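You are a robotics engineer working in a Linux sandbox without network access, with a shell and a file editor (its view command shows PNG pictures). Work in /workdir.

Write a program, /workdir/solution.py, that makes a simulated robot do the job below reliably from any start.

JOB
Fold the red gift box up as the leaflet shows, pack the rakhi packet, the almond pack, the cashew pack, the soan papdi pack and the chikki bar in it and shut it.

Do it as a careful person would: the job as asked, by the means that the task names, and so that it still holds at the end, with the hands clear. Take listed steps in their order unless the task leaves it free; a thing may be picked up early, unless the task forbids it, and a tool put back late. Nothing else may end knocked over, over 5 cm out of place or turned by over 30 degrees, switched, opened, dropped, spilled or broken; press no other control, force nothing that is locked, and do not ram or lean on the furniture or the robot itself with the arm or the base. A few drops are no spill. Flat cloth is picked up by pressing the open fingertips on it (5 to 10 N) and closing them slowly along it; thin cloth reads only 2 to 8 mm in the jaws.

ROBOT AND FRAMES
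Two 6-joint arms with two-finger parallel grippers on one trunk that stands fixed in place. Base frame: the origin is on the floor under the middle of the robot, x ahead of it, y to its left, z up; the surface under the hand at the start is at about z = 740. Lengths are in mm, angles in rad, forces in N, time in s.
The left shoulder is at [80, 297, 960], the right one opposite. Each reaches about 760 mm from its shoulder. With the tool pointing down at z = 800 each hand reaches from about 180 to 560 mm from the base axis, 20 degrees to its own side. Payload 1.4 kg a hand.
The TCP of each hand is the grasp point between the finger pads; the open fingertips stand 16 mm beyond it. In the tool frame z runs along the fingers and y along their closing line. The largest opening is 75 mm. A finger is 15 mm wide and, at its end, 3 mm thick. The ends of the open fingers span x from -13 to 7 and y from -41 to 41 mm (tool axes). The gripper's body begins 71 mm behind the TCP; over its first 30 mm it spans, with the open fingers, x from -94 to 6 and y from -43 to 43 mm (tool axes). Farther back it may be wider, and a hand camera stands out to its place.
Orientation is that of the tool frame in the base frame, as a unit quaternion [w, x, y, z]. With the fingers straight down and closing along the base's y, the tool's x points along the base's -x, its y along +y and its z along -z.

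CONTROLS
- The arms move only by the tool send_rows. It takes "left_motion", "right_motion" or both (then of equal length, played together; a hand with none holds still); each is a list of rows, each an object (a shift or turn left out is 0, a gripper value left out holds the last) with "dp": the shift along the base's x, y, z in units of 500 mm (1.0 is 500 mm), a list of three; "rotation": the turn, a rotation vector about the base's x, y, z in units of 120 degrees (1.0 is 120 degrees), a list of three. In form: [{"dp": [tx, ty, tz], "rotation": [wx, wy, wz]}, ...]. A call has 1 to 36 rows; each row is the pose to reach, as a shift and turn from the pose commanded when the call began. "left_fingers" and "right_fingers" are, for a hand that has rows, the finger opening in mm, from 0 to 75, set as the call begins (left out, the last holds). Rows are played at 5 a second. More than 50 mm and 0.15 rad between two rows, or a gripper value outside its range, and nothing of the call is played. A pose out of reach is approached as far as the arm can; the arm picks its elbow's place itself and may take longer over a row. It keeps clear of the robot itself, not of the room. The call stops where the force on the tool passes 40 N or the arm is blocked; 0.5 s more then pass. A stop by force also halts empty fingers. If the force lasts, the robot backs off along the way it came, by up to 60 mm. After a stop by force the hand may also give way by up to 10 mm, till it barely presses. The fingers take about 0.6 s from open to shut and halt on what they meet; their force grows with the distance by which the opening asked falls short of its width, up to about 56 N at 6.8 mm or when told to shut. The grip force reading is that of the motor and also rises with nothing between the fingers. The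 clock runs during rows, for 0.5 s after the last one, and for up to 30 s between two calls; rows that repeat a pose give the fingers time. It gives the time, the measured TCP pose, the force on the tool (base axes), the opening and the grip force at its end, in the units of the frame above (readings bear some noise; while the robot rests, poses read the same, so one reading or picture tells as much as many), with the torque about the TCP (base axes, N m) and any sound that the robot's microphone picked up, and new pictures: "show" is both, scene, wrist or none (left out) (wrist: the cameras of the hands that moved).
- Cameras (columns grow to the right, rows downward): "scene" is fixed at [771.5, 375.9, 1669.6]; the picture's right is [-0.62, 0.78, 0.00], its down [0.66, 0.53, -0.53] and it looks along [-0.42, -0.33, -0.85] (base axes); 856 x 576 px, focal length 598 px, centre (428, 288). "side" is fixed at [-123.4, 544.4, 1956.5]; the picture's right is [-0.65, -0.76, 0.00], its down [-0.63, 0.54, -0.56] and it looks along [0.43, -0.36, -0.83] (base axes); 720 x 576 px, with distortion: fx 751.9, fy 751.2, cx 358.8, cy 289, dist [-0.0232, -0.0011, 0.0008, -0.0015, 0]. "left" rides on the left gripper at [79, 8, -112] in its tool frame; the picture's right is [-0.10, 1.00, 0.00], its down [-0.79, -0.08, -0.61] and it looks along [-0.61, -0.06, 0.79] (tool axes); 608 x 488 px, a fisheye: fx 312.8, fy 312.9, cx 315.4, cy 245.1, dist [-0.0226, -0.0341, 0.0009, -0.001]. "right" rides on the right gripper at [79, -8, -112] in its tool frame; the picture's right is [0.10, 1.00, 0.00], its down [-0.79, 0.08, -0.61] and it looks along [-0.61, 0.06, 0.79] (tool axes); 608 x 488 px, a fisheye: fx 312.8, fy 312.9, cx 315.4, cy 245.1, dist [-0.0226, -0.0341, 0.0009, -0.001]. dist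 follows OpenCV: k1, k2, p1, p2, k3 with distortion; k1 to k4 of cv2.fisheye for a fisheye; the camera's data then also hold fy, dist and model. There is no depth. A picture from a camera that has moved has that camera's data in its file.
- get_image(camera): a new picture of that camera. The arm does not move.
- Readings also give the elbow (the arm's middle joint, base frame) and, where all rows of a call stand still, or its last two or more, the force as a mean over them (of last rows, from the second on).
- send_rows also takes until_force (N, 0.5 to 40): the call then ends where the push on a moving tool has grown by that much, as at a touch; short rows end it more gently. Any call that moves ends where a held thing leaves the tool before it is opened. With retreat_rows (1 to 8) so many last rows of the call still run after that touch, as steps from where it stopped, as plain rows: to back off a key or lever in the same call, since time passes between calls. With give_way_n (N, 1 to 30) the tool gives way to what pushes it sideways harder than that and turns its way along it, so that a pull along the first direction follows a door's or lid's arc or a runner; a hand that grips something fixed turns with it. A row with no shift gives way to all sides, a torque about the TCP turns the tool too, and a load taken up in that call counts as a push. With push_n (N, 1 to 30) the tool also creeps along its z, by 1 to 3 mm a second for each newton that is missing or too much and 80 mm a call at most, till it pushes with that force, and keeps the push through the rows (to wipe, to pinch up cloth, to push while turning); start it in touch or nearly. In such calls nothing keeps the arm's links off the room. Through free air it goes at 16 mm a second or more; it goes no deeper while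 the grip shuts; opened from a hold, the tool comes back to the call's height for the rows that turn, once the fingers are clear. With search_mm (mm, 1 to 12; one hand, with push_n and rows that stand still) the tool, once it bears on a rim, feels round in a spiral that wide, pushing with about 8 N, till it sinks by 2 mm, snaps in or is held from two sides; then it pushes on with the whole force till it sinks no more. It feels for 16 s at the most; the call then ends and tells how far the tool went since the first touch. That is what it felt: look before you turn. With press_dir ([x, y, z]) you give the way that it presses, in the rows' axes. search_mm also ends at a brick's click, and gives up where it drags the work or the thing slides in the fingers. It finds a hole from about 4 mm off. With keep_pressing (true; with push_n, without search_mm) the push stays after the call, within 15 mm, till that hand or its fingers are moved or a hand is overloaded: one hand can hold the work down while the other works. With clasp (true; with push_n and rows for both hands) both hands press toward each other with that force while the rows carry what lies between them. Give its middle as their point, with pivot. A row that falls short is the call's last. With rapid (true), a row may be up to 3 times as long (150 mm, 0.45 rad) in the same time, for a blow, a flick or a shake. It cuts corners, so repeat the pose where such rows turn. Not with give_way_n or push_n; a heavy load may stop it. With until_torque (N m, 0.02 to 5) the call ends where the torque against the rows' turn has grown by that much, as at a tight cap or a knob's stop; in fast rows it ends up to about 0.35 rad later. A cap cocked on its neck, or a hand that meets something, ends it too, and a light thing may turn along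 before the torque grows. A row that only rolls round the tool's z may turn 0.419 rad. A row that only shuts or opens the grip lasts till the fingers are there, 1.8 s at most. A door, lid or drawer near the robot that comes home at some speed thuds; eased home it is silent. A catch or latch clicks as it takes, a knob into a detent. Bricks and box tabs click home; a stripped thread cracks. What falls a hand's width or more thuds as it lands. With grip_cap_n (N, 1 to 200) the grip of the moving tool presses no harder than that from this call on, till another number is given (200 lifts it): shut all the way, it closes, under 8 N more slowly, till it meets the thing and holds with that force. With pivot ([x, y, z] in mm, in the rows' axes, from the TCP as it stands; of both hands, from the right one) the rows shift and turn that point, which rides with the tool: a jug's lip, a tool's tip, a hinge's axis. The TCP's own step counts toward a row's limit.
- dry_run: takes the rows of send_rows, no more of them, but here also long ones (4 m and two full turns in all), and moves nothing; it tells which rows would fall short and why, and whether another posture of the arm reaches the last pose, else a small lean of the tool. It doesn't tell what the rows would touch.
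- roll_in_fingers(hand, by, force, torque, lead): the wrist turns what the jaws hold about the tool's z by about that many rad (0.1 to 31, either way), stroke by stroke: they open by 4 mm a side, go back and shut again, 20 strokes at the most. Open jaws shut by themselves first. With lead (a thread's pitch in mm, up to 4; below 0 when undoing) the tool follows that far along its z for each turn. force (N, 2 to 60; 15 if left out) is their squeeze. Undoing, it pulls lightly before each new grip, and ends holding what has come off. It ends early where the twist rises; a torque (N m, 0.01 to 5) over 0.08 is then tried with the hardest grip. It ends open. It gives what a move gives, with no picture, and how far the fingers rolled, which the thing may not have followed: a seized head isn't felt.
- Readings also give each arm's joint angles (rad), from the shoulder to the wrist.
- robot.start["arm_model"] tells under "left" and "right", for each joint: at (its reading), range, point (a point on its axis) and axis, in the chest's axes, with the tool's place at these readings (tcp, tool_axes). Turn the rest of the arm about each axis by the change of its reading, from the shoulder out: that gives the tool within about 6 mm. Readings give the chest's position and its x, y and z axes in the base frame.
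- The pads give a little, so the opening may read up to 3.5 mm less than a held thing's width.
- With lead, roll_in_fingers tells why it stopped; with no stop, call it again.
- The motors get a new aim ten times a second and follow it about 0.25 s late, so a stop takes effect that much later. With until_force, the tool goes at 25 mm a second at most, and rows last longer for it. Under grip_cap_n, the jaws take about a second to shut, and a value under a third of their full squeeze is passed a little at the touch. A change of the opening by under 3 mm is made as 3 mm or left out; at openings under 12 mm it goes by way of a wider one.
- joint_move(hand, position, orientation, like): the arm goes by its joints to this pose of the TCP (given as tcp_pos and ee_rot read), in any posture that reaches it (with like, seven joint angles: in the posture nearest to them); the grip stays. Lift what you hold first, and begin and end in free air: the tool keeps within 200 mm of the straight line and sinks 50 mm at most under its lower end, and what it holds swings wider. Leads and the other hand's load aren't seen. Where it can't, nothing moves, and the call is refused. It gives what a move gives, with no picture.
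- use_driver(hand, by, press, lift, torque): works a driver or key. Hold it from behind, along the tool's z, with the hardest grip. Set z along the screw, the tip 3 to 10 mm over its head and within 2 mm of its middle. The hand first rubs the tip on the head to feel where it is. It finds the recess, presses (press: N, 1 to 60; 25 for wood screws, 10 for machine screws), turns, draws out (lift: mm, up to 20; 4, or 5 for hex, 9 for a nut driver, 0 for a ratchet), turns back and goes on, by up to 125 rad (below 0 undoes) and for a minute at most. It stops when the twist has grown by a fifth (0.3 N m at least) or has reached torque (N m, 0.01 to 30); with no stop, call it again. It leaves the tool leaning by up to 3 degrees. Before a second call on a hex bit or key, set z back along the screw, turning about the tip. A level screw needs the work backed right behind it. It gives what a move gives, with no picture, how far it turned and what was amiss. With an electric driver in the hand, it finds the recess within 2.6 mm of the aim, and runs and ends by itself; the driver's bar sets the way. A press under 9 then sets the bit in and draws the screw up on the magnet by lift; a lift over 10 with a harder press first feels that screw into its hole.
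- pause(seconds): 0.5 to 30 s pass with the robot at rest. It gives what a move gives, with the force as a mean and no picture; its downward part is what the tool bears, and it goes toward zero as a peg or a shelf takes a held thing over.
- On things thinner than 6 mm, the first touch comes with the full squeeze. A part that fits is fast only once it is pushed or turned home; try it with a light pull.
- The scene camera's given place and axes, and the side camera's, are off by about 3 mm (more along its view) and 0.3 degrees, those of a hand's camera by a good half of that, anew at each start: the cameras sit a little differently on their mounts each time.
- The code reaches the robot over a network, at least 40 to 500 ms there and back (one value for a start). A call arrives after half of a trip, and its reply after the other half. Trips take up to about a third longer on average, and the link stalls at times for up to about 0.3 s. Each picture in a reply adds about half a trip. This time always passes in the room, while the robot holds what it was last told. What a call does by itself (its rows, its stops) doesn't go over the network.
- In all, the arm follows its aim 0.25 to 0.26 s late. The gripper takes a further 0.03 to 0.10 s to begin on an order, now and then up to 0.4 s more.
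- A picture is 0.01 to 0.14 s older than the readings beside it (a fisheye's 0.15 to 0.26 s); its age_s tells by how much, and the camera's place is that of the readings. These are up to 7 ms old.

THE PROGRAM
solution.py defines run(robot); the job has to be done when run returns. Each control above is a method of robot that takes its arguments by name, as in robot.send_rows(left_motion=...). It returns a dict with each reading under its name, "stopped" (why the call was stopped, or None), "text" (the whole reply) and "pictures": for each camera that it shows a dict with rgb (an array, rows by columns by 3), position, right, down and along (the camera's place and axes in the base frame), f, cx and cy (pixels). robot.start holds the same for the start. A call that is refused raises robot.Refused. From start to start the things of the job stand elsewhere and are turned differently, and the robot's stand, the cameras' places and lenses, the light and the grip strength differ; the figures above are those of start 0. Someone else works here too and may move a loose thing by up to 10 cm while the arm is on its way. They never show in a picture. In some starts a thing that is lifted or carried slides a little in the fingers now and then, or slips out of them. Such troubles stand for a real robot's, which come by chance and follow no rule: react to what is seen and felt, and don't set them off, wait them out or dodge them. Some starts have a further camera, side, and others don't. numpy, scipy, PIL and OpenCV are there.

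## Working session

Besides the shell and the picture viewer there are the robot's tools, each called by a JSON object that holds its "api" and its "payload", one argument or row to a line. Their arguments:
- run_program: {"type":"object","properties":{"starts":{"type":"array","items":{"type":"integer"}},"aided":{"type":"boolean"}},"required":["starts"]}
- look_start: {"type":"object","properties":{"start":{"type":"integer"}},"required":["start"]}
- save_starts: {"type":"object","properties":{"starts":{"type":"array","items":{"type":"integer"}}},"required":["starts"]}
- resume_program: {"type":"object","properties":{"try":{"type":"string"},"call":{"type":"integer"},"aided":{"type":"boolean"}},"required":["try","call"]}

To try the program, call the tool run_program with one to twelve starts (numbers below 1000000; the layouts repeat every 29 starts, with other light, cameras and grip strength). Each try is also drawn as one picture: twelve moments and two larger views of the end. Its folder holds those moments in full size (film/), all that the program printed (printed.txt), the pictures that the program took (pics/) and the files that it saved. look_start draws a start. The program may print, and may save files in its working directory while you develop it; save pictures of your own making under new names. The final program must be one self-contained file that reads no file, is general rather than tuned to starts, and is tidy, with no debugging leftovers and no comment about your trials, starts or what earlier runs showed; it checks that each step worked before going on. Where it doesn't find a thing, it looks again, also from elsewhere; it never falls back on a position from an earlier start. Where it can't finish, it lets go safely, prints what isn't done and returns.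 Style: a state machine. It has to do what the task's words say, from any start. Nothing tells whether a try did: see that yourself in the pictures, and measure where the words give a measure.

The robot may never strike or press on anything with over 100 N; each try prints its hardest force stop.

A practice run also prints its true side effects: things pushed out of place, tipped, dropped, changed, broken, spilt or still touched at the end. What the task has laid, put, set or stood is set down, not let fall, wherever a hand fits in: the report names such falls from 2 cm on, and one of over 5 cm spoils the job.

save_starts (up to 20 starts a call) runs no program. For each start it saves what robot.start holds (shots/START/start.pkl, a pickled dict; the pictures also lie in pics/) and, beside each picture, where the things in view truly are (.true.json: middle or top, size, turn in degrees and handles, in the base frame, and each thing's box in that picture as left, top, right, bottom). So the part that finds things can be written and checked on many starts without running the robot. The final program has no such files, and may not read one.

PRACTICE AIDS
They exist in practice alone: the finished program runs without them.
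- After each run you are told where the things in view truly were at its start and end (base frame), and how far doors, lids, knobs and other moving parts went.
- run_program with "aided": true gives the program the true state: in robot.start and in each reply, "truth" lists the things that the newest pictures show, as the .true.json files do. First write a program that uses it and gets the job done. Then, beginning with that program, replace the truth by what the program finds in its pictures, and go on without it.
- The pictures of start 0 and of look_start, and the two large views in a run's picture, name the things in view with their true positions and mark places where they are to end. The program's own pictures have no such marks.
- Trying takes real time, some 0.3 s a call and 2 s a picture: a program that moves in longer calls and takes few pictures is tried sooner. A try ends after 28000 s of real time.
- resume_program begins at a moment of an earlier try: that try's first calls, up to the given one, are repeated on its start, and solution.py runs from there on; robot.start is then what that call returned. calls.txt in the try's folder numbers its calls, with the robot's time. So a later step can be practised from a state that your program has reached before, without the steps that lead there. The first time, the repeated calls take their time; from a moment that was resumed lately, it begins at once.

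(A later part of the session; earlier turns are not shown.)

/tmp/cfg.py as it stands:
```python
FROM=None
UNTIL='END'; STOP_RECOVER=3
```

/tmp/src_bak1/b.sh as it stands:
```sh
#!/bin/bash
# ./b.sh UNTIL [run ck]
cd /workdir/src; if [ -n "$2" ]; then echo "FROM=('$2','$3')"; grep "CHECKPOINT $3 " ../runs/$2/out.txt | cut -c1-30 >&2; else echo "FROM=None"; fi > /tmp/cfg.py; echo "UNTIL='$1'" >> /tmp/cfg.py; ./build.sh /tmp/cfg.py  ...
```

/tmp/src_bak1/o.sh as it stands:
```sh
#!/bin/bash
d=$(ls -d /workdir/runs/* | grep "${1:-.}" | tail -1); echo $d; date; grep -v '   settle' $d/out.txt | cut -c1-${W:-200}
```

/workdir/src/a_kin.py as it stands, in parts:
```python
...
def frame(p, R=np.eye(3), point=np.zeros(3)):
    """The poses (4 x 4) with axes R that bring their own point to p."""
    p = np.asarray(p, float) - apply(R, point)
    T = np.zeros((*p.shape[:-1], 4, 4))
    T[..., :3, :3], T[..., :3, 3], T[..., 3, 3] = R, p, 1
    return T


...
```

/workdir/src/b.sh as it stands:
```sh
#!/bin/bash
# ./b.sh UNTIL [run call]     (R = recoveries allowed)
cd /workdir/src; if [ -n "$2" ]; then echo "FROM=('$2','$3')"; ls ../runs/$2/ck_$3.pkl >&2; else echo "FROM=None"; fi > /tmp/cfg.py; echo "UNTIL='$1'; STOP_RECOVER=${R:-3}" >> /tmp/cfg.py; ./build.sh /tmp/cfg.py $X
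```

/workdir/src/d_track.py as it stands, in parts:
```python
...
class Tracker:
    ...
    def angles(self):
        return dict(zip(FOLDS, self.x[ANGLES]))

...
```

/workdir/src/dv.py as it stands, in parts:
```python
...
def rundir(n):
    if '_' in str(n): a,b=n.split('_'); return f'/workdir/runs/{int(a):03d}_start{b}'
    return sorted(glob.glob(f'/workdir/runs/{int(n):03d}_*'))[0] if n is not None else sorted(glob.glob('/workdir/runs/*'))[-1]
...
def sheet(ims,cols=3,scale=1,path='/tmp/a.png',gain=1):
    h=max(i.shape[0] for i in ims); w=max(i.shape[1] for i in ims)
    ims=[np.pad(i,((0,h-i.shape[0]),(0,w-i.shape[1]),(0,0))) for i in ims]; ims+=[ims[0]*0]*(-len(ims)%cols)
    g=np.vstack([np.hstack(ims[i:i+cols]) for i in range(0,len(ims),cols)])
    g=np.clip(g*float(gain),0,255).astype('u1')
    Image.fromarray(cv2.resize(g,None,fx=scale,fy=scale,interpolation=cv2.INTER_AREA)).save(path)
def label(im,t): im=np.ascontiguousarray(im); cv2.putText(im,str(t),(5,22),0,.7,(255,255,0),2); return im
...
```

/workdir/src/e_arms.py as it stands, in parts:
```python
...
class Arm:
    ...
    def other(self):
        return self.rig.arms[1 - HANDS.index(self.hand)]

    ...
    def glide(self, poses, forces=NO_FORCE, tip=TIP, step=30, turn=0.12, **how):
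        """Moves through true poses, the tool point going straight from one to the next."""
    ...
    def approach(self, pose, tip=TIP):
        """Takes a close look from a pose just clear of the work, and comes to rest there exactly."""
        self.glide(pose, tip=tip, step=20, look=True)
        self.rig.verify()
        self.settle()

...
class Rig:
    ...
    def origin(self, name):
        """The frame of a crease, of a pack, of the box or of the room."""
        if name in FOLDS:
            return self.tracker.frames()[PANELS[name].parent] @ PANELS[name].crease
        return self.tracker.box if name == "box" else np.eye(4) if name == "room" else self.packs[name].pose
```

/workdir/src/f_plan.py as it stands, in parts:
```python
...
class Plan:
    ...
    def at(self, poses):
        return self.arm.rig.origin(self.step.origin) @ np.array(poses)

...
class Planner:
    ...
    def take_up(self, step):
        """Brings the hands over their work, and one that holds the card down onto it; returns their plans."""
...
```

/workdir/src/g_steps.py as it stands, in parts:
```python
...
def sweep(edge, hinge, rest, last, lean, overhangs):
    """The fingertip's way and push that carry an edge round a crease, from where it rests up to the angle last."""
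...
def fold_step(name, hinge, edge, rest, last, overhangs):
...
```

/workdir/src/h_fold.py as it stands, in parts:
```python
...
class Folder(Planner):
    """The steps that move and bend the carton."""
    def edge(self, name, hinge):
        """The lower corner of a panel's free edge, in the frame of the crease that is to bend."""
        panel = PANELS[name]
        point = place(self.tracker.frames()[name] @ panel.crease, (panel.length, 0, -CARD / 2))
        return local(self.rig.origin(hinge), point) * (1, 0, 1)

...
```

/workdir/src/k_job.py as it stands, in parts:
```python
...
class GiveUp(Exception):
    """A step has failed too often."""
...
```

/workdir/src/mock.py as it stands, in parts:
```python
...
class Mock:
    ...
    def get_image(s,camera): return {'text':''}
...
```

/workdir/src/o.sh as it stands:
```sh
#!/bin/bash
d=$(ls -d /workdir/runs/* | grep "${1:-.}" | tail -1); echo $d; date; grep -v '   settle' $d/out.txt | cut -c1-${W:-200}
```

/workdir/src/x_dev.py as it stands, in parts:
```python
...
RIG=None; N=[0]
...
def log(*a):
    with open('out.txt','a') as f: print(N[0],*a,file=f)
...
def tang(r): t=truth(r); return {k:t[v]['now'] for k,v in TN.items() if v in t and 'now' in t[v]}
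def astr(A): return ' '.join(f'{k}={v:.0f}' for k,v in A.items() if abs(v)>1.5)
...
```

{"api": "run_program", "payload": {
  "starts": [41,33,49],
  "aided": true
}}

```text
start 41: the program ran to its end; ended at 998 s after 506 calls; force stops 1, the hardest at 40 N; side effects: none; picture: runs/041_start41/film.png
truly, at the start (base frame, mm): red gift box middle [408.0, 62.0, 742.0], turned -170.0 degrees; rakhi packet middle [321.0, 450.0, 748.0], turned -17.0 degrees; red gift box inside top [408.0, 60.0, 743.0], turned -170.0 degrees; almond pack middle [437.0, 437.0, 750.0], turned -163.0 degrees; cashew pack middle [535.0, 453.0, 750.0], turned -93.0 degrees; soan papdi pack middle [339.0, 312.0, 750.0], turned -61.0 degrees; chikki bar middle [442.0, -360.0, 748.0], turned -114.0 degrees; red gift box inner wall middle [377.0, 232.0, 742.0], turned to 0.0 degrees (shut 90.0, open 0.0); red gift box wall top middle [382.0, 203.0, 742.0], turned to -0.0 degrees (shut 90.0, open 0.0); red gift box front wall middle [387.0, 174.0, 742.0], turned to -0.0 degrees (shut 90.0, open 0.0); red gift box right lid wing middle [333.0, -180.0, 742.0], turned to 0.0 degrees (shut 90.0, open 0.0); red gift box lid flap middle [466.0, -257.0, 742.0], turned to -0.0 degrees (shut 90.0, open 0.0); red gift box right front ear middle [262.0, 150.0, 742.0], turned to -0.0 degrees (shut 90.0, open 0.0); red gift box left front ear middle [513.0, 196.0, 742.0], turned to -0.0 degrees (shut 90.0, open 0.0); red gift box lid middle [448.0, -156.0, 741.0], turned to 0.1 degrees (shut 90.0, open 0.0); red gift box right back ear middle [302.0, -72.0, 742.0], turned to -0.0 degrees (shut 90.0, open 0.0)
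truly, at the end (base frame, mm): red gift box middle [411.0, 87.0, 741.0], turned -179.0 degrees; red gift box wall top middle [410.0, 171.0, 795.0], turned to 80.6 degrees (shut 90.0, open 0.0); red gift box front wall middle [410.0, 174.0, 768.0], turned to 89.5 degrees (shut 90.0, open 0.0); red gift box lid flap middle [410.0, 162.0, 775.0], turned to 88.2 degrees (shut 90.0, open 0.0); red gift box inner wall middle [410.0, 167.0, 770.0], turned to 98.5 degrees (shut 90.0, open 0.0); red gift box right lid wing middle [315.0, 82.0, 775.0], turned to 90.9 degrees (shut 90.0, open 0.0); red gift box right side middle [310.0, 85.0, 768.0], turned to 89.5 degrees (shut 90.0, open 0.0); red gift box lid middle [412.0, 80.0, 796.0], turned to 91.4 degrees (shut 90.0, open 0.0); red gift box left lid wing middle [506.0, 86.0, 776.0], turned to 95.7 degrees (shut 90.0, open 0.0); red gift box left side middle [513.0, 89.0, 768.0], turned to 89.5 degrees (shut 90.0, open 0.0); red gift box right back ear middle [341.0, 2.0, 768.0], turned to 89.5 degrees (shut 90.0, open 0.0); red gift box back wall middle [413.0, 0.0, 768.0], turned to 87.6 degrees (shut 90.0, open 0.0)
truly, parts that move: red gift box inner wall turns from 90 (shut) to 0 (open) degrees: 0 at the start, -0.3 to 110.8 on the way, 98.5 at the end; red gift box wall top turns from 90 (shut) to 0 (open) degrees: -0 at the start, -0 to 98.2 on the way, 80.6 at the end; red gift box front wall turns from 90 (shut) to 0 (open) degrees: -0 at the start, -0.3 to 90.5 on the way, 89.5 at the end; red gift box right lid wing turns from 90 (shut) to 0 (open) degrees: 0 at the start, 0 to 172 on the way, 90.9 at the end; red gift box lid flap turns from 90 (shut) to 0 (open) degrees: -0 at the start, -0 to 151.6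 on the way, 88.2 at the end; red gift box right front ear turns from 90 (shut) to 0 (open) degrees: -0 at the start, -78.1 to 170.6 on the way, 89.6 at the end; red gift box left front ear turns from 90 (shut) to 0 (open) degrees: -0 at the start, -43.3 to 172 on the way, 89.6 at the end; red gift box lid turns from 90 (shut) to 0 (open) degrees: 0.1 at the start, -1.5 to 92 on the way, 91.4 at the end
The box is folded, packed and shut.

start 33: the program ran to its end; ended at 337 s after 158 calls; force stops 0; side effects: none; picture: runs/041_start33/film.png
truly, at the start (base frame, mm): red gift box middle [511.0, 121.0, 741.0], turned -166.0 degrees; rakhi packet middle [768.0, 241.0, 748.0], turned -104.0 degrees; red gift box inside top [512.0, 120.0, 743.0], turned -166.0 degrees; almond pack middle [418.0, 408.0, 750.0], turned -21.0 degrees; cashew pack middle [494.0, 289.0, 753.0], turned -11.0 degrees; soan papdi pack middle [623.0, 465.0, 750.0], turned -134.0 degrees; chikki bar middle [558.0, -393.0, 748.0], turned -139.0 degrees; red gift box right back ear middle [414.0, -18.0, 741.0], turned to 0.0 degrees (shut 90.0, open 0.0); red gift box right side middle [387.0, 91.0, 741.0], turned to -0.0 degrees (shut 90.0, open 0.0); red gift box right lid wing middle [451.0, -125.0, 741.0], turned to 0.0 degrees (shut 90.0, open 0.0); red gift box right front ear middle [360.0, 200.0, 742.0], turned to -0.0 degrees (shut 90.0, open 0.0); red gift box back wall middle [538.0, 12.0, 741.0], turned to 0.0 degrees (shut 90.0, open 0.0); red gift box lid middle [564.0, -93.0, 741.0], turned to 0.0 degrees (shut 90.0, open 0.0); red gift box front wall middle [484.0, 231.0, 741.0], turned to -0.0 degrees (shut 90.0, open 0.0); red gift box lid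 flap middle [589.0, -194.0, 741.0], turned to 0.0 degrees (shut 90.0, open 0.0); red gift box wall top middle [477.0, 260.0, 741.0], turned to 0.0 degrees (shut 90.0, open 0.0)
truly, at the end (base frame, mm): red gift box middle [423.0, 35.0, 741.0], turned -173.0 degrees; rakhi packet middle [768.0, 241.0, 748.0], turned -104.0 degrees; red gift box inside top [423.0, 33.0, 743.0], turned -173.0 degrees; almond pack middle [418.0, 408.0, 750.0], turned -21.0 degrees; cashew pack middle [474.0, 489.0, 750.0], turned 0.0 degrees; soan papdi pack middle [623.0, 465.0, 750.0], turned -134.0 degrees; chikki bar middle [558.0, -393.0, 748.0], turned -139.0 degrees; red gift box right lid wing middle [334.0, -203.0, 742.0], turned to 0.3 degrees (shut 90.0, open 0.0); red gift box inner wall middle [402.0, 206.0, 746.0], turned to 4.4 degrees (shut 90.0, open 0.0); red gift box lid flap middle [463.0, -287.0, 742.0], turned to 0.4 degrees (shut 90.0, open 0.0); red gift box wall top middle [405.0, 177.0, 742.0], turned to 4.1 degrees (shut 90.0, open 0.0); red gift box lid middle [450.0, -185.0, 742.0], turned to -0.0 degrees (shut 90.0, open 0.0); red gift box right front ear middle [282.0, 131.0, 741.0], turned to -0.0 degrees (shut 90.0, open 0.0); red gift box front wall middle [409.0, 147.0, 742.0], turned to 0.1 degrees (shut 90.0, open 0.0); red gift box right back ear middle [310.0, -92.0, 741.0], turned to 0.2 degrees (shut 90.0, open 0.0); red gift box left front ear middle [519.0, 160.0, 767.0], turned to -9.8 degrees (shut 90.0, open 0.0)
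truly, parts that move: red gift box right back ear turns from 90 (shut) to 0 (open) degrees: 0 at the start, 0 to 0.2 on the way, 0.2 at the end; red gift box right side turns from 90 (shut) to 0 (open) degrees: -0 at the start, -0.9 to 0.9 on the way, -0.8 at the end; red gift box right lid wing turns from 90 (shut) to 0 (open) degrees: 0 at the start, 0 to 0.4 on the way, 0.3 at the end; red gift box right front ear turns from 90 (shut) to 0 (open) degrees: -0 at the start, -0 to -0 on the way, -0 at the end; red gift box back wall turns from 90 (shut) to 0 (open) degrees: 0 at the start, 0 to 0.2 on the way, 0 at the end; red gift box lid turns from 90 (shut) to 0 (open) degrees: 0 at the start, -0.1 to 0 on the way, -0 at the end; red gift box front wall turns from 90 (shut) to 0 (open) degrees: -0 at the start, -0.3 to 0.3 on the way, 0.1 at the end; red gift box lid flap turns from 90 (shut) to 0 (open) degrees: 0 at the start, 0 to 0.4 on the way, 0.4 at the end
Giving up: could not fold the side+
Not done: folding the sides up, folding the ears in, folding the front wall, locking the front wall, folding the wings and the flap, folding the back wall, shutting the lid, packing the rakhi packet, packing the almond pack, packing the cashew pack, packing the soan papdi pack, packing the chikki bar

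start 49: the program ran to its end; ended at 456 s after 241 calls; force stops 0; side effects: none; picture: runs/041_start49/film.png
truly, at the start (base frame, mm): red gift box middle [446.0, -209.0, 742.0], turned 21.0 degrees; rakhi packet middle [378.0, 416.0, 748.0], turned -30.0 degrees; red gift box inside top [445.0, -208.0, 743.0], turned 21.0 degrees; almond pack middle [406.0, 214.0, 750.0], turned 129.0 degrees; cashew pack middle [561.0, 292.0, 750.0], turned -29.0 degrees; soan papdi pack middle [531.0, 171.0, 750.0], turned -18.0 degrees; chikki bar middle [344.0, -427.0, 748.0], turned -56.0 degrees; red gift box left back ear middle [286.0, -149.0, 742.0], turned to -0.0 degrees (shut 90.0, open 0.0); red gift box left lid wing middle [257.0, -40.0, 742.0], turned to 0.0 degrees (shut 90.0, open 0.0); red gift box back wall middle [406.0, -103.0, 742.0], turned to -0.1 degrees (shut 90.0, open 0.0); red gift box left side middle [326.0, -254.0, 742.0], turned to -0.0 degrees (shut 90.0, open 0.0); red gift box lid middle [368.0, -2.0, 742.0], turned to 0.1 degrees (shut 90.0, open 0.0); red gift box left front ear middle [365.0, -360.0, 742.0], turned to -0.0 degrees (shut 90.0, open 0.0); red gift box lid flap middle [332.0, 95.0, 742.0], turned to -0.0 degrees (shut 90.0, open 0.0); red gift box right back ear middle [526.0, -59.0, 742.0], turned to -0.0 degrees (shut 90.0, open 0.0); red gift box front wall middle [485.0, -315.0, 742.0], turned to -0.0 degrees (shut 90.0, open 0.0)
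truly, at the end (base frame, mm): red gift box middle [411.0, -34.0, 741.0], turned -3.0 degrees; rakhi packet middle [378.0, 416.0, 748.0], turned -30.0 degrees; red gift box inside top [411.0, -33.0, 743.0], turned -3.0 degrees; almond pack middle [444.0, 486.0, 750.0], turned 179.0 degrees; cashew pack middle [505.0, 386.0, 750.0], turned 0.0 degrees; soan papdi pack middle [547.0, 489.0, 750.0], turned 0.0 degrees; chikki bar middle [501.0, -466.0, 748.0], turned 0.0 degrees; red gift box left lid wing middle [307.0, 197.0, 742.0], turned to 0.1 degrees (shut 90.0, open 0.0); red gift box lid flap middle [430.0, 290.0, 742.0], turned to 0.3 degrees (shut 90.0, open 0.0); red gift box inner wall middle [401.0, -206.0, 746.0], turned to 8.8 degrees (shut 90.0, open 0.0); red gift box lid middle [424.0, 187.0, 742.0], turned to -0.0 degrees (shut 90.0, open 0.0); red gift box wall top middle [402.0, -177.0, 742.0], turned to 0.9 degrees (shut 90.0, open 0.0); red gift box left front ear middle [276.0, -139.0, 742.0], turned to 0.2 degrees (shut 90.0, open 0.0); red gift box front wall middle [404.0, -147.0, 742.0], turned to 0.1 degrees (shut 90.0, open 0.0); red gift box left back ear middle [290.0, 86.0, 742.0], turned to 0.2 degrees (shut 90.0, open 0.0); red gift box right front ear middle [514.0, -153.0, 767.0], turned to -9.5 degrees (shut 90.0, open 0.0)
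truly, parts that move: red gift box left back ear turns from 90 (shut) to 0 (open) degrees: -0 at the start, -0 to 0.2 on the way, 0.2 at the end; red gift box left lid wing turns from 90 (shut) to 0 (open) degrees: 0 at the start, 0 to 0.1 on the way, 0.1 at the end; red gift box back wall turns from 90 (shut) to 0 (open) degrees: -0.1 at the start, -0.1 to 0.1 on the way, 0 at the end; red gift box left side turns from 90 (shut) to 0 (open) degrees: -0 at the start, -0 to 1.2 on the way, 0.1 at the end; red gift box lid turns from 90 (shut) to 0 (open) degrees: 0.1 at the start, -0.1 to 0.1 on the way, -0 at the end; red gift box left front ear turns from 90 (shut) to 0 (open) degrees: -0 at the start, -0 to 0.2 on the way, 0.2 at the end; red gift box lid flap turns from 90 (shut) to 0 (open) degrees: -0 at the start, -0 to 0.4 on the way, 0.3 at the end; red gift box right back ear turns from 90 (shut) to 0 (open) degrees: -0 at the start, -27.9 to 0.2 on the way, -11.5 at the end
Giving up: could not fold the side-
Not done: folding the sides up, folding the ears in, folding the front wall, locking the front wall, folding the wings and the flap, folding the back wall, shutting the lid, packing the rakhi packet, packing the almond pack, packing the cashew pack, packing the soan papdi pack, packing the chikki bar
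```

```bash
cd /workdir/src; for s in 41 33 49; do python3 digest.py ../runs/041_start$s/out.txt $s 900; done; grep -A14 -m1 'FOLD THE SIDE+' ../runs/041_start33/out.txt | grep -v settle | cut -c1-200;  grep -A14 -m1 'FOLD THE SIDE-' ../runs/041_start49/out.txt | grep -v settle | cut -c1-200; grep table ../runs/041*/out.txt
```

```text
41 drawKr drawKr drawKr ^Kr slide slide pI pS- pS- fS- pS+ [STOP stopped in row 7 (left hand): the force on the tool passed its li] fS+ EARS sS- sS+ sS- fFr tuck pW- pW- [STOP stopped in row 7 (right hand): the arm was blocked (hand on somet] fW- pW+ pW+ pW+ fW+ fW+ pF fF fB [OOR shut the lid] [relocate (0, 55, 0) 1.27] dragl ^Rl ^Al ^Cl ^Sl ^Kr shut OK 998
33 ^Cl slide slide slide SIDES fS+ fS+ fS+ fS+ [GIVE UP could not fold the side+] END SIDES t 336.6
49 ^Kr ^Cl ^Al ^Sl slide slide slide slide pI pS+! [STOP stopped in row 7 (right hand): the arm was blocked (hand on somet] pS+! [STOP stopped in row 7 (right hand): the arm was blocked (hand on somet] pS+! [STOP stopped in row 7 (right hand): the arm was blocked (hand on somet] fS+ fS- fS- fS- fS- fS- [GIVE UP could not fold the side-] END SIDES t 455.9
85 t=174 FOLD THE SIDE+  right score 1.25 at [131.  61.  15.] z [0.11, 0.51, -0.85] x [0.1, -0.9, -0.5] | left score 0.96 at [ -7. -65.  19.] z [-0.21, -0.42, -0.88] x [-0.4, -0.8, 0.5] gap 39
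87 see left 92/139 LOW [-8.  -6.7] 0.1 side-=89/82 fore-=-15/-10
88 see scene 142/157  [-7.9 -6.7] 0.1 side-=89/82 fore-=-15/-10
89 see side 91/122  [-7.9 -6.7] 0.1 side-=89/82 fore-=-15/-10
90   press left 24 [-0.3  0.7 26.4]
91 see right 152/163  [-7.9 -6.5] 0.1 side-=89/82 fore-=-15/-10
92   hook [48.5 57.2 -7.9] aim [51.7 58.  -9.2] w 75.0 g 0.3 F [7. 1. 0.]  [417.0, 38.0, 741.0] -176.0 
93   sweep [-19.7  51.3  50.7] aim [ 9.  58.  39.7] w 75.0 g 0.0 F [1. 1. 1.]  [418.0, 37.0, 741.0] -175.0 
94   sweep [-74.1  89.1  -3.4] aim [-38.6  58.   12.9] w 74.8 g 0.0 F [ 5.  1. 16.]  [419.0, 37.0, 741.0] -175.0 
95   more [-74.3  89.1  -3.4] aim [-38.6  58.    9.9] w 74.8 g 0.0 F [ 3.  1. 20.]  [419.0, 37.0, 741.0] -175.0 
98 see right 96/169 LOW [-9.6 -5.7] -0.4 side+=93/-1 fore+=-33/-0 aft+=-40/0 side-=86/82
99 see scene 128/151  [-8.7 -6.3] -0.3 side+=94/-1 fore+=-33/-0 aft+=-41/0 side-=86/82
100 see side 89/122  [-8.6 -6.4] -0.3 side+=94/-1 fore+=-33/-0 aft+=-41/0 side-=86/82
100   scan side+ 94 -> 15 0.692
162 t=297 FOLD THE SIDE-  left score 1.26 at [-131.   61.   15.] z [0.15, -0.5, -0.85] x [0.1, 0.9, -0.5] | right score 0.98 at [  7. -65.  19.] z [-0.24, 0.41, -0.88] x [-0.4, 0.8, 0.5] gap 39
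164 see right 106/160 LOW [1.4 7.6] 0.1 side+=90/82
165 see scene 238/243  [1.4 7.5] 0.1 side+=90/82
166 see side 175/225  [1.4 7.5] 0.1 side+=89/82
167   press right 24 [ 0.9 -0.4 27.3]
168 see left 142/156  [1.3 7.5] 0.1 side+=89/82
170   hook [ 48.  -56.5  -8.6] aim [ 51.7 -58.  -10. ] w 75.0 g 2.4 F [ 6. -1. -1.]  [404.0, -38.0, 741.0] 0.0 
171   sweep [-20.3 -48.4  50.5] aim [  9.3 -58.   39.6] w 74.7 g 0.0 F [ 1. -1.  0.]  [406.0, -38.0, 741.0] -1.0 
172   sweep [-81.5 -88.5  -3.5] aim [-38.6 -58.   12.9] w 74.3 g 0.1 F [ 2. -3. 13.]  [406.0, -38.0, 741.0] -1.0 
173   more [-87.9 -88.4  -3.8] aim [-38.6 -58.    9.9] w 74.1 g 0.1 F [ 1. -2. 15.]  [406.0, -38.0, 741.0] -1.0 
176 see left 95/170 LOW [-0.1  7.9] 0.6 side+=87/82 side-=95/0 fore-=-33/0 aft-=-40/0
177 see scene 195/256  [0.3 8.1] 0.5 side+=87/82 side-=95/0 fore-=-33/0 aft-=-40/0
178 see side 189/213  [0.5 8.2] 0.4 side+=86/82 side-=95/0 fore-=-35/0 aft-=-41/0
../runs/041_start33/out.txt:8 table 340.0 10.0
../runs/041_start41/out.txt:8 table 240.0 8.84
../runs/041_start49/out.txt:8 table 292.0 7.31
```

```bash
cd /workdir/src && grep ' CK ' ../runs/041_start33/out.txt | cut -c1-120 | head -12; cat > /tmp/x.py <<'EOF'
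_note=note
def note(tag,name,a,b=None):
    _note(tag,name,a,b)
    if tag in PICS and not isinstance(a,Plan):
        for c in CAMS:
            c=a.hand if c=='hand' else a.other.hand if c=='other' else c
            r=RIG.robot.get_image(camera=c); N[0]+=1; cv2.imwrite(f'n{N[0]:03d}_{tag.split()[0]}_{c}.jpg',r['pictures'][c]['rgb'][...,::-1]); log('    pic',astr(tang(r)))
EOF
cat /tmp/x.py > /tmp/x1.py; cat >> /tmp/x1.py <<'EOF'
PICS=('hook','h'); CAMS=('hand','side','other')
def fold(self,name,hinge,last):
    plan, holder = self.take_up(fold_step(name, hinge, self.edge(name, hinge), self.tracker.angles[hinge], last, True)); arm=plan.arm
    def poses(points): return plan.at(frame(points + Y * plan.along, plan.R, plan.tip))
    arm.approach(plan.at(plan.poses[1]), plan.tip); note('a',hinge,arm,plan.tip)
    points, forces = sweep(self.edge(name, hinge), hinge, self.tracker.angles[hinge], last, plan.lean, True)
    forces = forces @ self.rig.origin(hinge)[:3, :3].T
    arm.glide(poses(points[0] + [X * 12, X * 4, 0 * X]), [0*X,0*X, forces[0]], plan.tip, step=6, rest=0)
    note("hook", hinge, arm, plan.tip); note('inner',hinge,arm,plan.tip*(1,-1,1))
    for i in range(1,5):
        arm.glide(poses(points[i]), forces[i], plan.tip, rest=0); note("h" if i==2 else 's', hinge, arm, plan.tip)
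    raise GiveUp('test')
Folder.fold=fold
EOF
X=/tmp/x1.py ./b.sh END 041_start33 81
```

```text
8 CK SIDES [510. 119.] -166 
22 CK SIDES [510. 119.] -166 
31 CK SIDES [448.  53.] -174 
40 CK SIDES [423.  34.] -177 
49 CK SIDES [413.  28.] -178 
60 CK SIDES [413.  29.] -178 top=3 inner=6
70 CK SIDES [413.  31.] -177 top=2 inner=5 side-=7
85 CK SIDES [409.  32.] -176 top=3 inner=5 side-=90 fore-=-16 aft-=-19
100 CK SIDES [411.  30.] -175 top=3 inner=6 aft+=-41 side-=85 fore-=-12 aft-=-13
113 CK SIDES [412.  30.] -175 top=3 inner=6 aft+=-40 side-=82 fore-=-11 aft-=-12
126 CK SIDES [413.  30.] -174 top=3 inner=6 aft+=-40 side-=81 fore-=-11 aft-=-13
140 CK SIDES [414.  29.] -174 top=3 inner=6 aft+=-41 side-=81 fore-=-10 aft-=-13
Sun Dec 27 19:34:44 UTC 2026ls: cannot access '../runs/041_start33/ck_81.pkl': No such file or directory
```

```bash
cd /workdir/src && X=/tmp/x1.py ./b.sh END 041_start33 85
```

```text
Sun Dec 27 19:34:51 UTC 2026../runs/041_start33/ck_85.pkl
```

{"api": "resume_program", "payload": {
  "try": "041_start33",
  "call": 85,
  "aided": true
}}

```text
start 33: the program ran to its end; ended at 211 s after 24 calls; force stops 0; side effects: none; picture: runs/042_start33/film.png
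truly, at the start (base frame, mm): red gift box middle [511.0, 121.0, 741.0], turned -166.0 degrees; rakhi packet middle [768.0, 241.0, 748.0], turned -104.0 degrees; red gift box inside top [512.0, 120.0, 743.0], turned -166.0 degrees; almond pack middle [418.0, 408.0, 750.0], turned -21.0 degrees; cashew pack middle [494.0, 289.0, 753.0], turned -11.0 degrees; soan papdi pack middle [623.0, 465.0, 750.0], turned -134.0 degrees; chikki bar middle [558.0, -393.0, 748.0], turned -139.0 degrees; red gift box right back ear middle [414.0, -18.0, 741.0], turned to 0.0 degrees (shut 90.0, open 0.0); red gift box right side middle [387.0, 91.0, 741.0], turned to -0.0 degrees (shut 90.0, open 0.0); red gift box right lid wing middle [451.0, -125.0, 741.0], turned to 0.0 degrees (shut 90.0, open 0.0); red gift box right front ear middle [360.0, 200.0, 742.0], turned to -0.0 degrees (shut 90.0, open 0.0); red gift box back wall middle [538.0, 12.0, 741.0], turned to 0.0 degrees (shut 90.0, open 0.0); red gift box lid middle [564.0, -93.0, 741.0], turned to 0.0 degrees (shut 90.0, open 0.0); red gift box front wall middle [484.0, 231.0, 741.0], turned to -0.0 degrees (shut 90.0, open 0.0); red gift box lid flap middle [589.0, -194.0, 741.0], turned to 0.0 degrees (shut 90.0, open 0.0); red gift box wall top middle [477.0, 260.0, 741.0], turned to 0.0 degrees (shut 90.0, open 0.0)
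truly, at the end (base frame, mm): red gift box middle [422.0, 37.0, 742.0], turned -174.0 degrees; rakhi packet middle [768.0, 241.0, 748.0], turned -104.0 degrees; red gift box inside top [423.0, 35.0, 743.0], turned -174.0 degrees; almond pack middle [418.0, 408.0, 750.0], turned -21.0 degrees; cashew pack middle [474.0, 489.0, 750.0], turned 0.0 degrees; soan papdi pack middle [623.0, 465.0, 750.0], turned -134.0 degrees; chikki bar middle [558.0, -393.0, 748.0], turned -139.0 degrees; red gift box right lid wing middle [331.0, -200.0, 742.0], turned to 0.4 degrees (shut 90.0, open 0.0); red gift box inner wall middle [403.0, 208.0, 746.0], turned to 4.3 degrees (shut 90.0, open 0.0); red gift box lid flap middle [459.0, -286.0, 742.0], turned to 0.4 degrees (shut 90.0, open 0.0); red gift box wall top middle [406.0, 179.0, 742.0], turned to 4.0 degrees (shut 90.0, open 0.0); red gift box lid middle [448.0, -183.0, 741.0], turned to 0.1 degrees (shut 90.0, open 0.0); red gift box right front ear middle [283.0, 134.0, 742.0], turned to -0.0 degrees (shut 90.0, open 0.0); red gift box front wall middle [410.0, 149.0, 742.0], turned to 0.5 degrees (shut 90.0, open 0.0); red gift box right back ear middle [308.0, -89.0, 742.0], turned to 0.2 degrees (shut 90.0, open 0.0); red gift box left front ear middle [519.0, 161.0, 767.0], turned to -9.9 degrees (shut 90.0, open 0.0)
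truly, parts that move: red gift box right back ear turns from 90 (shut) to 0 (open) degrees: 0 at the start, 0 to 0.2 on the way, 0.2 at the end; red gift box right side turns from 90 (shut) to 0 (open) degrees: -0 at the start, -0 to 12 on the way, 0.6 at the end; red gift box right lid wing turns from 90 (shut) to 0 (open) degrees: 0 at the start, 0 to 0.4 on the way, 0.4 at the end; red gift box right front ear turns from 90 (shut) to 0 (open) degrees: -0 at the start, -0 to -0 on the way, -0 at the end; red gift box back wall turns from 90 (shut) to 0 (open) degrees: 0 at the start, -0.1 to 0.2 on the way, -0.1 at the end; red gift box lid turns from 90 (shut) to 0 (open) degrees: 0 at the start, -0.1 to 0.1 on the way, 0.1 at the end; red gift box front wall turns from 90 (shut) to 0 (open) degrees: -0 at the start, -0.3 to 0.5 on the way, 0.5 at the end; red gift box lid flap turns from 90 (shut) to 0 (open) degrees: 0 at the start, 0 to 0.4 on the way, 0.4 at the end
Giving up: test
Not done: folding the sides up, folding the ears in, folding the front wall, locking the front wall, folding the wings and the flap, folding the back wall, shutting the lid, packing the rakhi packet, packing the almond pack, packing the cashew pack, packing the soan papdi pack, packing the chikki bar
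```

```bash
cd /workdir/src && ./o.sh | tail -32 | grep -v pic | cut -c1-170; cat > sh.py <<'EOF'
import sys,glob; from dv import *
d=sorted(glob.glob('/workdir/runs/*'))[-1] if len(sys.argv)<2 or sys.argv[1]=='-' else rundir(sys.argv[1]); pat=sys.argv[2] if sys.argv[2:] else 'n*.jpg'
fs=sorted(glob.glob(d+'/'+pat)); ims=[label(cv2.imread(f)[...,::-1],f.split('/')[-1][1:-4]) for f in fs]
sheet(ims,int(sys.argv[3]) if sys.argv[3:] else 3,float(sys.argv[4]) if sys.argv[4:] else .6)
EOF
python3 sh.py - 'n*.jpg' 3 .62
```

```text
/workdir/runs/042_start33
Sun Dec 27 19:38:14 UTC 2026
85 CK SIDES [409.  32.] -176 top=3 inner=5 side-=90 fore-=-16 aft-=-19
85 t=174 FOLD THE SIDE+  right score 1.25 at [131.  61.  15.] z [0.11, 0.51, -0.85] x [0.1, -0.9, -0.5] | left score 0.96 at [ -7. -65.  19.] z [-0.21, -0.42, -0.88] x [-
87 see left 92/139 LOW [-8.  -6.7] 0.1 side-=89/82 fore-=-15/-10
88 see scene 142/156  [-7.9 -6.7] 0.1 side-=89/82 fore-=-15/-10
89 see side 90/121  [-8.  -6.7] 0.1 side-=89/82 fore-=-15/-10
90   press left 24 [ 0.9  1.6 25.9]
91 see right 152/164  [-7.9 -6.5] 0.1 side-=89/82 fore-=-15/-10
92   a [66.1 60.3 -8.3] aim [65.3 59.7 -7.1] w 75.0 g 0.2 F [-2. -2. -2.]  [417.0, 38.0, 741.0] -176.0 
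93   hook [49.  57.1 -5.3] aim [51.7 58.  -9.3] w 75.0 g 0.3 F [ 4. -1. -1.] side+=2 [417.0, 38.0, 741.0] -176.0 
96   inner [-24.7  57.3   8.6] aim [-22.2  58.    3.7] w 75.0 g 0.3 F [ 4. -1. -1.] side+=2 [417.0, 38.0, 741.0] -176.0 
97   s [48.8 57.3 -5.1] aim [51.4 58.  -5.1] w 75.0 g 0.2 F [ 5. -2. -3.] side+=2 [417.0, 38.0, 741.0] -176.0 
98   h [48.7 57.5 -2.5] aim [50.6 58.  -1.1] w 75.0 g 0.4 F [ 2. -2. -4.] side+=5 [417.0, 38.0, 741.0] -176.0 
102   s [47.9 57.5  1. ] aim [49.4 58.   3. ] w 75.0 g 0.2 F [ 5. -0. -4.] side+=9 [417.0, 38.0, 741.0] -176.0 
103   s [47.4 58.   4.3] aim [47.8 58.   6.9] w 75.0 g 0.2 F [ 5. -2. -7.] side+=12 [417.0, 38.0, 741.0] -175.0 
103 GIVE UP test
109 END SIDES t 211.0 {'find the box': 1, 'look': 1, 'move the cashew pack aside': 1, 'slide the carton within reach': 3, 'pry up the inner': 1, 'pry up the side-': 1, 'f
```

View /tmp/a.png

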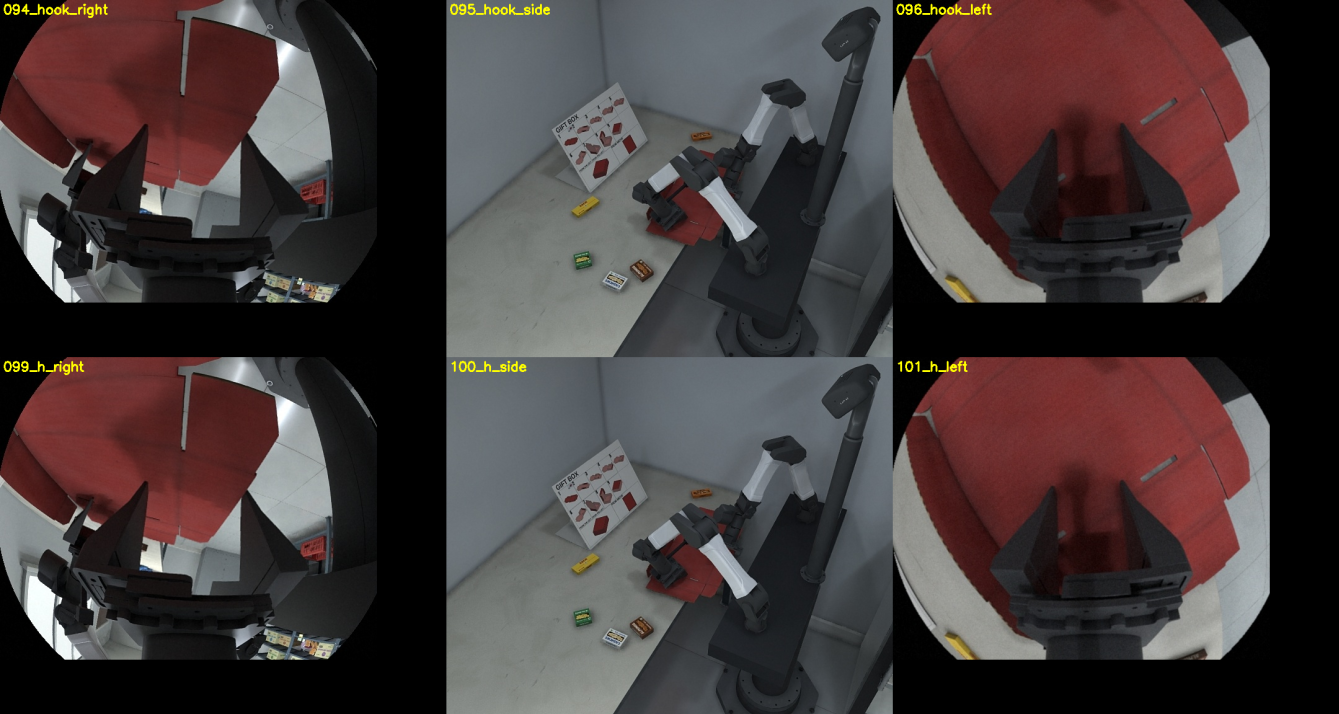

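```bash
cd /workdir/src && sed -i "s/for i in range(1,5):/for i in np.arange(1,16).reshape(-1,3):/; s/note(\"h\" if i==2 else 's'/note('s'/; s/PICS=('hook','h')/PICS=()/" /tmp/x1.py && X=/tmp/x1.py ./b.sh END 041_start33 85
```

```text
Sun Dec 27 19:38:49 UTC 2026../runs/041_start33/ck_85.pkl
```

{"api": "resume_program", "payload": {
  "try": "041_start33",
  "call": 85,
  "aided": true
}}

```text
start 33: the program ran to its end; ended at 211 s after 18 calls; force stops 0; side effects: none; picture: runs/043_start33/film.png
truly, at the start (base frame, mm): red gift box middle [511.0, 121.0, 741.0], turned -166.0 degrees; rakhi packet middle [768.0, 241.0, 748.0], turned -104.0 degrees; red gift box inside top [512.0, 120.0, 743.0], turned -166.0 degrees; almond pack middle [418.0, 408.0, 750.0], turned -21.0 degrees; cashew pack middle [494.0, 289.0, 753.0], turned -11.0 degrees; soan papdi pack middle [623.0, 465.0, 750.0], turned -134.0 degrees; chikki bar middle [558.0, -393.0, 748.0], turned -139.0 degrees; red gift box right back ear middle [414.0, -18.0, 741.0], turned to 0.0 degrees (shut 90.0, open 0.0); red gift box right side middle [387.0, 91.0, 741.0], turned to -0.0 degrees (shut 90.0, open 0.0); red gift box right lid wing middle [451.0, -125.0, 741.0], turned to 0.0 degrees (shut 90.0, open 0.0); red gift box right front ear middle [360.0, 200.0, 742.0], turned to -0.0 degrees (shut 90.0, open 0.0); red gift box back wall middle [538.0, 12.0, 741.0], turned to 0.0 degrees (shut 90.0, open 0.0); red gift box lid middle [564.0, -93.0, 741.0], turned to 0.0 degrees (shut 90.0, open 0.0); red gift box front wall middle [484.0, 231.0, 741.0], turned to -0.0 degrees (shut 90.0, open 0.0); red gift box lid flap middle [589.0, -194.0, 741.0], turned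 to 0.0 degrees (shut 90.0, open 0.0); red gift box wall top middle [477.0, 260.0, 741.0], turned to 0.0 degrees (shut 90.0, open 0.0)
truly, at the end (base frame, mm): red gift box middle [419.0, 37.0, 741.0], turned -175.0 degrees; rakhi packet middle [768.0, 241.0, 748.0], turned -104.0 degrees; red gift box inside top [419.0, 35.0, 743.0], turned -175.0 degrees; almond pack middle [418.0, 408.0, 750.0], turned -21.0 degrees; cashew pack middle [474.0, 489.0, 750.0], turned 0.0 degrees; soan papdi pack middle [623.0, 465.0, 750.0], turned -134.0 degrees; chikki bar middle [558.0, -393.0, 748.0], turned -139.0 degrees; red gift box right lid wing middle [321.0, -197.0, 742.0], turned to 0.4 degrees (shut 90.0, open 0.0); red gift box inner wall middle [403.0, 209.0, 746.0], turned to 4.3 degrees (shut 90.0, open 0.0); red gift box lid flap middle [447.0, -287.0, 742.0], turned to 0.4 degrees (shut 90.0, open 0.0); red gift box wall top middle [406.0, 180.0, 742.0], turned to 4.0 degrees (shut 90.0, open 0.0); red gift box lid middle [438.0, -183.0, 741.0], turned to -0.0 degrees (shut 90.0, open 0.0); red gift box right front ear middle [281.0, 138.0, 741.0], turned to -0.0 degrees (shut 90.0, open 0.0); red gift box front wall middle [409.0, 150.0, 742.0], turned to 0.2 degrees (shut 90.0, open 0.0); red gift box right back ear middle [301.0, -86.0, 741.0], turned to 0.2 degrees (shut 90.0, open 0.0); red gift box left front ear middle [518.0, 158.0, 767.0], turned to -9.9 degrees (shut 90.0, open 0.0)
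truly, parts that move: red gift box right back ear turns from 90 (shut) to 0 (open) degrees: 0 at the start, 0 to 0.2 on the way, 0.2 at the end; red gift box right side turns from 90 (shut) to 0 (open) degrees: -0 at the start, -0.7 to 10 on the way, -0.7 at the end; red gift box right lid wing turns from 90 (shut) to 0 (open) degrees: 0 at the start, 0 to 0.4 on the way, 0.4 at the end; red gift box right front ear turns from 90 (shut) to 0 (open) degrees: -0 at the start, -0 to -0 on the way, -0 at the end; red gift box back wall turns from 90 (shut) to 0 (open) degrees: 0 at the start, 0 to 0.1 on the way, 0 at the end; red gift box lid turns from 90 (shut) to 0 (open) degrees: 0 at the start, -0.1 to 0 on the way, -0 at the end; red gift box front wall turns from 90 (shut) to 0 (open) degrees: -0 at the start, -0 to 0.2 on the way, 0.2 at the end; red gift box lid flap turns from 90 (shut) to 0 (open) degrees: 0 at the start, 0 to 0.4 on the way, 0.4 at the end
Giving up: test
Not done: folding the sides up, folding the ears in, folding the front wall, locking the front wall, folding the wings and the flap, folding the back wall, shutting the lid, packing the rakhi packet, packing the almond pack, packing the cashew pack, packing the soan papdi pack, packing the chikki bar
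```

```bash
cd /workdir/src && ./o.sh | grep -A9 '   a ' | cut -c1-170; grep -A3 -e '  hook' ../runs/041_start41/out.txt | cut -c1-170 | head -9
```

```text
91   a [65.9 60.3 -8.4] aim [65.3 59.6 -7.2] w 75.0 g 0.1 F [-0.  1.  1.]  [417.0, 38.0, 741.0] -176.0 
92   hook [48.9 57.  -7.3] aim [51.7 58.  -9.2] w 75.0 g 0.7 F [ 5.  0. -1.]  [417.0, 38.0, 741.0] -176.0 
92   inner [-24.8  57.2   6.7] aim [-22.2  58.    3.8] w 75.0 g 0.7 F [ 5.  0. -1.]  [417.0, 38.0, 741.0] -176.0 
93   s [47.9 57.2  1. ] aim [49.4 58.   3. ] w 75.0 g 0.7 F [ 4. -1. -4.] side+=10 [417.0, 38.0, 741.0] -176.0 
94   s [17.7 55.4 20.7] aim [43.5 58.  15. ] w 75.0 g 0.1 F [-0. -2. -1.]  [419.0, 37.0, 741.0] -175.0 
95   s [ 4.3 52.6 34.3] aim [34.4 58.  26.4] w 75.0 g 0.0 F [ 1. -0. -2.]  [419.0, 37.0, 741.0] -175.0 
96   s [-2.9 52.1 42.1] aim [22.6 58.  34.8] w 75.0 g 0.0 F [ 2.  1. -0.]  [419.0, 37.0, 741.0] -175.0 
97   s [-20.1  52.   50.6] aim [ 9.  58.  39.7] w 75.0 g 0.1 F [ 2.  1. -1.]  [419.0, 37.0, 741.0] -175.0 
97 GIVE UP test
103 END SIDES t 210.8 {'find the box': 1, 'look': 1, 'move the cashew pack aside': 1, 'slide the carton within reach': 3, 'pry up the inner': 1, 'pry up the side-': 1, 'f
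106   hook [45.4 58.6 -3.6] aim [51.6 58.  -1.3] w 75.2 g 2.1 F [ 9. -1.  2.] side-=8 [410.0, 34.0, 741.0] -177.0 
107   sweep [ 8.6 60.7 41.1] aim [ 6.1 58.  40.3] w 75.2 g 1.7 F [6. 0. 1.] side-=73 [409.0, 35.0, 741.0] -177.0 
108   sweep [-48.9  61.9  11.6] aim [-38.6  58.   12.9] w 74.8 g 0.1 F [ 6. -1. 20.] side-=152 fore-=-43 aft-=-46 [409.0, 35.0, 741.0] -176.0 
109   more [-48.9  61.8  10.7] aim [-38.6  58.    9.9] w 74.8 g 0.0 F [ 5.  0. 23.] side-=152 fore-=-43 aft-=-49 [409.0, 35.0, 741.0] -176.0 
--
132   hook [ 60.3 -69.7  -8.6] aim [ 49.8 -58.   -1. ] w 75.2 g 0.9 F [ 8. -1.  1.] side+=13 [409.0, 35.0, 741.0] -176.0 
133   sweep [ 20.8 -66.6  36.3] aim [  2.2 -58.   40.7] w 75.2 g 0.9 F [ 7. -2.  3.] side+=62 [409.0, 35.0, 741.0] -177.0 
134   sweep [-38.2 -65.1   7.9] aim [-38.6 -58.   12.9] w 75.2 g 0.9 F [ 5.  1. 23.] side+=161 fore+=-76 aft+=-76 [409.0, 35.0, 741.0] -177.0 
135   more [-38.3 -65.2   7.4] aim [-38.6 -58.    9.9] w 75.2 g 0.8 F [ 8. -1. 26.] side+=161 fore+=-78 aft+=-79 [409.0, 35.0, 741.0] -177.0 
```

```bash
cd /workdir/src && f=../runs/041_start41/out.txt; sed -n '/PRY UP THE SIDE-/,/FOLD THE SIDE+/p' $f | grep -v -e settle -e ' see s' -e scan | cut -c1-165 | grep -v -e sweep -e more -e hook -e press; echo; sed -n '/PRY UP THE SIDE+/,/FOLD THE SIDE+/p' ../runs/041_start49/out.txt | grep -v -e settle -e ' see s' -e scan | cut -c1-165 | head -12
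```

```text
79 t=153 PRY UP THE SIDE-  left score -0.32 at [-125.  -58.   18.] z [-0.04, -0.0, -1.0] x [0.1, -1.0, 0.0] 
80 see left 112/114  [-0.8 -5.6] -0.1 
81 see left 99/109  [-0.7 -5.6] -0.1 
84   land [57.2 61.3 -7.1] aim [59.2 58.  -1.4] w 72.4 g 0.2 F [ 3. -0. 11.]  [409.0, 33.0, 742.0] -177.0 
87   nip [ 50.9  64.2 -13. ] aim [52.1 61.5 -1.2] w 59.6 g 13.5 F [ 2. -1. 24.]  [412.0, 34.0, 742.0] -177.0 
88   lean 15 [-11.7  62.   -8.6] aim [-6.8 61.5  1.4] w 59.2 g 10.7 F [ 4. -1. 21.] side-=14 [412.0, 34.0, 741.0] -177.0 
89   lean 22 [-13.8  62.7  -8.5] aim [-6.8 61.5  1.4] w 51.2 g 0.0 F [ 3. -1. 16.] side-=5 [411.0, 34.0, 742.0] -177.0 
91 see left 107/109  [-0.2 -4.1] -0.1 
91 CK SIDES [411.  30.] -177 top=3 inner=6 side-=5
91 t=180 PRY UP THE SIDE-  left score -0.14 at [-125.  -58.   18.] z [-0.04, -0.0, -1.0] x [0.1, -1.0, 0.0] 
92 see left 113/115  [-0.1 -4. ] -0.0 
93 see left 95/107  [-0.2 -4.1] -0.1 
94   land [54.8 61.3 -7.3] aim [59.2 58.  -1.4] w 72.4 g 0.0 F [-4.  0. 10.] side-=5 [411.0, 34.0, 741.0] -177.0 
97   nip [ 48.4  62.2 -12.8] aim [51.1 61.2 -1.2] w 59.2 g 10.3 F [ 2. -1. 24.] side-=5 [412.0, 34.0, 742.0] -177.0 
98   lean 15 [-13.5  60.7  -8.4] aim [-7.6 61.2  1.4] w 57.6 g 11.3 F [ 4. -1. 20.] side-=18 [412.0, 34.0, 741.0] -177.0 
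99   lean 22 [-15.3  61.7  -8.9] aim [-7.6 61.2  1.4] w 49.6 g 0.0 F [ 2. -1. 16.] side-=8 [410.0, 34.0, 742.0] -177.0 
101 see left 104/108  [ 0.1 -3.9] 0.1 
101 CK SIDES [410.  30.] -177 top=3 inner=6 side-=7
101 t=204 FOLD THE SIDE-  left score 0.91 at [-131.  -57.   23.] z [-0.15, -0.27, -0.95] x [0.1, -1.0, 0.3] | right score 1.05 at [36. 61. 19.] z [-0.17, 0.12, -0.98
103 see right 169/184  [-0.7 -4.1] -0.0 
105 see left 106/123  [-0.4 -3.9] -0.0 
112 see left 103/118  [-0.5 -4.4] -0.6 side-=90/84 fore-=-33/-20 aft-=-35/-23
114 CK SIDES [407.  30.] -177 top=3 inner=6 side-=89 fore-=-23 aft-=-25
114 t=232 PRY UP THE SIDE+  left score 0.90 at [125. -57.  18.] z [0.04, 0.0, -1.0] x [-0.1, 1.0, 0.0] 
116 see left 174/202  [-1.7 -4.9] -0.5 
117 see left 170/177  [-1.7 -4.9] -0.5 
118   land [ 63.  -59.9  -5.3] aim [ 59.2 -58.   -1.4] w 74.8 g 0.1 F [-0.  1.  9.]  [409.0, 35.0, 741.0] -176.0 
121   nip [ 60.2 -61.4  -7.6] aim [ 56.3 -60.   -1.3] w 61.6 g 13.6 F [-1.  2. 24.]  [407.0, 35.0, 741.0] -176.0 
122   lean 15 [ -3.5 -60.8  -4.4] aim [ -3.5 -60.    1.4] w 60.8 g 10.3 F [ 2.  1. 24.] side+=14 [407.0, 35.0, 741.0] -176.0 
123   lean 29 [ -4.9 -60.9  -4. ] aim [ -3.5 -60.    1.4] w 58.8 g 9.3 F [ 2. -0. 24.] side+=29 [407.0, 35.0, 741.0] -176.0 
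124 STOP stopped in row 7 (left hand): the force on the tool passed its limit at 40 N (the readings are from after the stop); the commanded pose is now the measured 
126 see left 149/170  [-1.4 -5. ] -0.4 
126 CK SIDES [408.  30.] -176 top=3 inner=6 side+=13 side-=84 fore-=-21 aft-=-24
126 t=265 FOLD THE SIDE+  left score 1.37 at [130. -61.  23.] z [0.18, -0.49, -0.85] x [0.0, 0.9, -0.5] | right score 0.81 at [-7. 65. 19.] z [-0.26, 0.39, -0.88] x 

112 t=199 PRY UP THE SIDE+  right score -0.81 at [125. -56.  18.] z [-0.05, 0.21, -0.98] x [-0.0, 1.0, 0.2] 
113 see right 113/129  [1.1 7.9] -0.4 
114 see right 96/114  [1.2 8. ] -0.4 
115   land [ 57.  -62.7  -7.5] aim [ 59.2 -58.   -1.4] w 71.8 g 0.0 F [-3. -1. 10.]  [406.0, -38.0, 742.0] 1.0 
118   nip [ 51.1 -65.3 -11.1] aim [ 53.2 -62.4  -1.2] w 59.3 g 12.3 F [-1.  2. 25.]  [407.0, -38.0, 742.0] 1.0 
119   lean 15 [ -9.9 -63.5  -8.1] aim [ -5.5 -62.4   1.4] w 58.7 g 10.3 F [ 2.  0. 22.] side+=15 [407.0, -38.0, 741.0] 1.0 
120 STOP stopped in row 7 (right hand): the arm was blocked (hand on something outside); the commanded pose is now the measured one []
122 see right 104/116  [0.8 8. ] -0.4 
122 CK SIDES [408. -30.] 1 top=3 inner=6 side+=3
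122 t=222 PRY UP THE SIDE+  right score -0.78 at [125. -56.  18.] z [-0.05, 0.21, -0.98] x [-0.0, 1.0, 0.2] 
123 resync right [-9.1 -6.6 -7. ]
124 see right 116/129  [1. 8.] -0.4 
```

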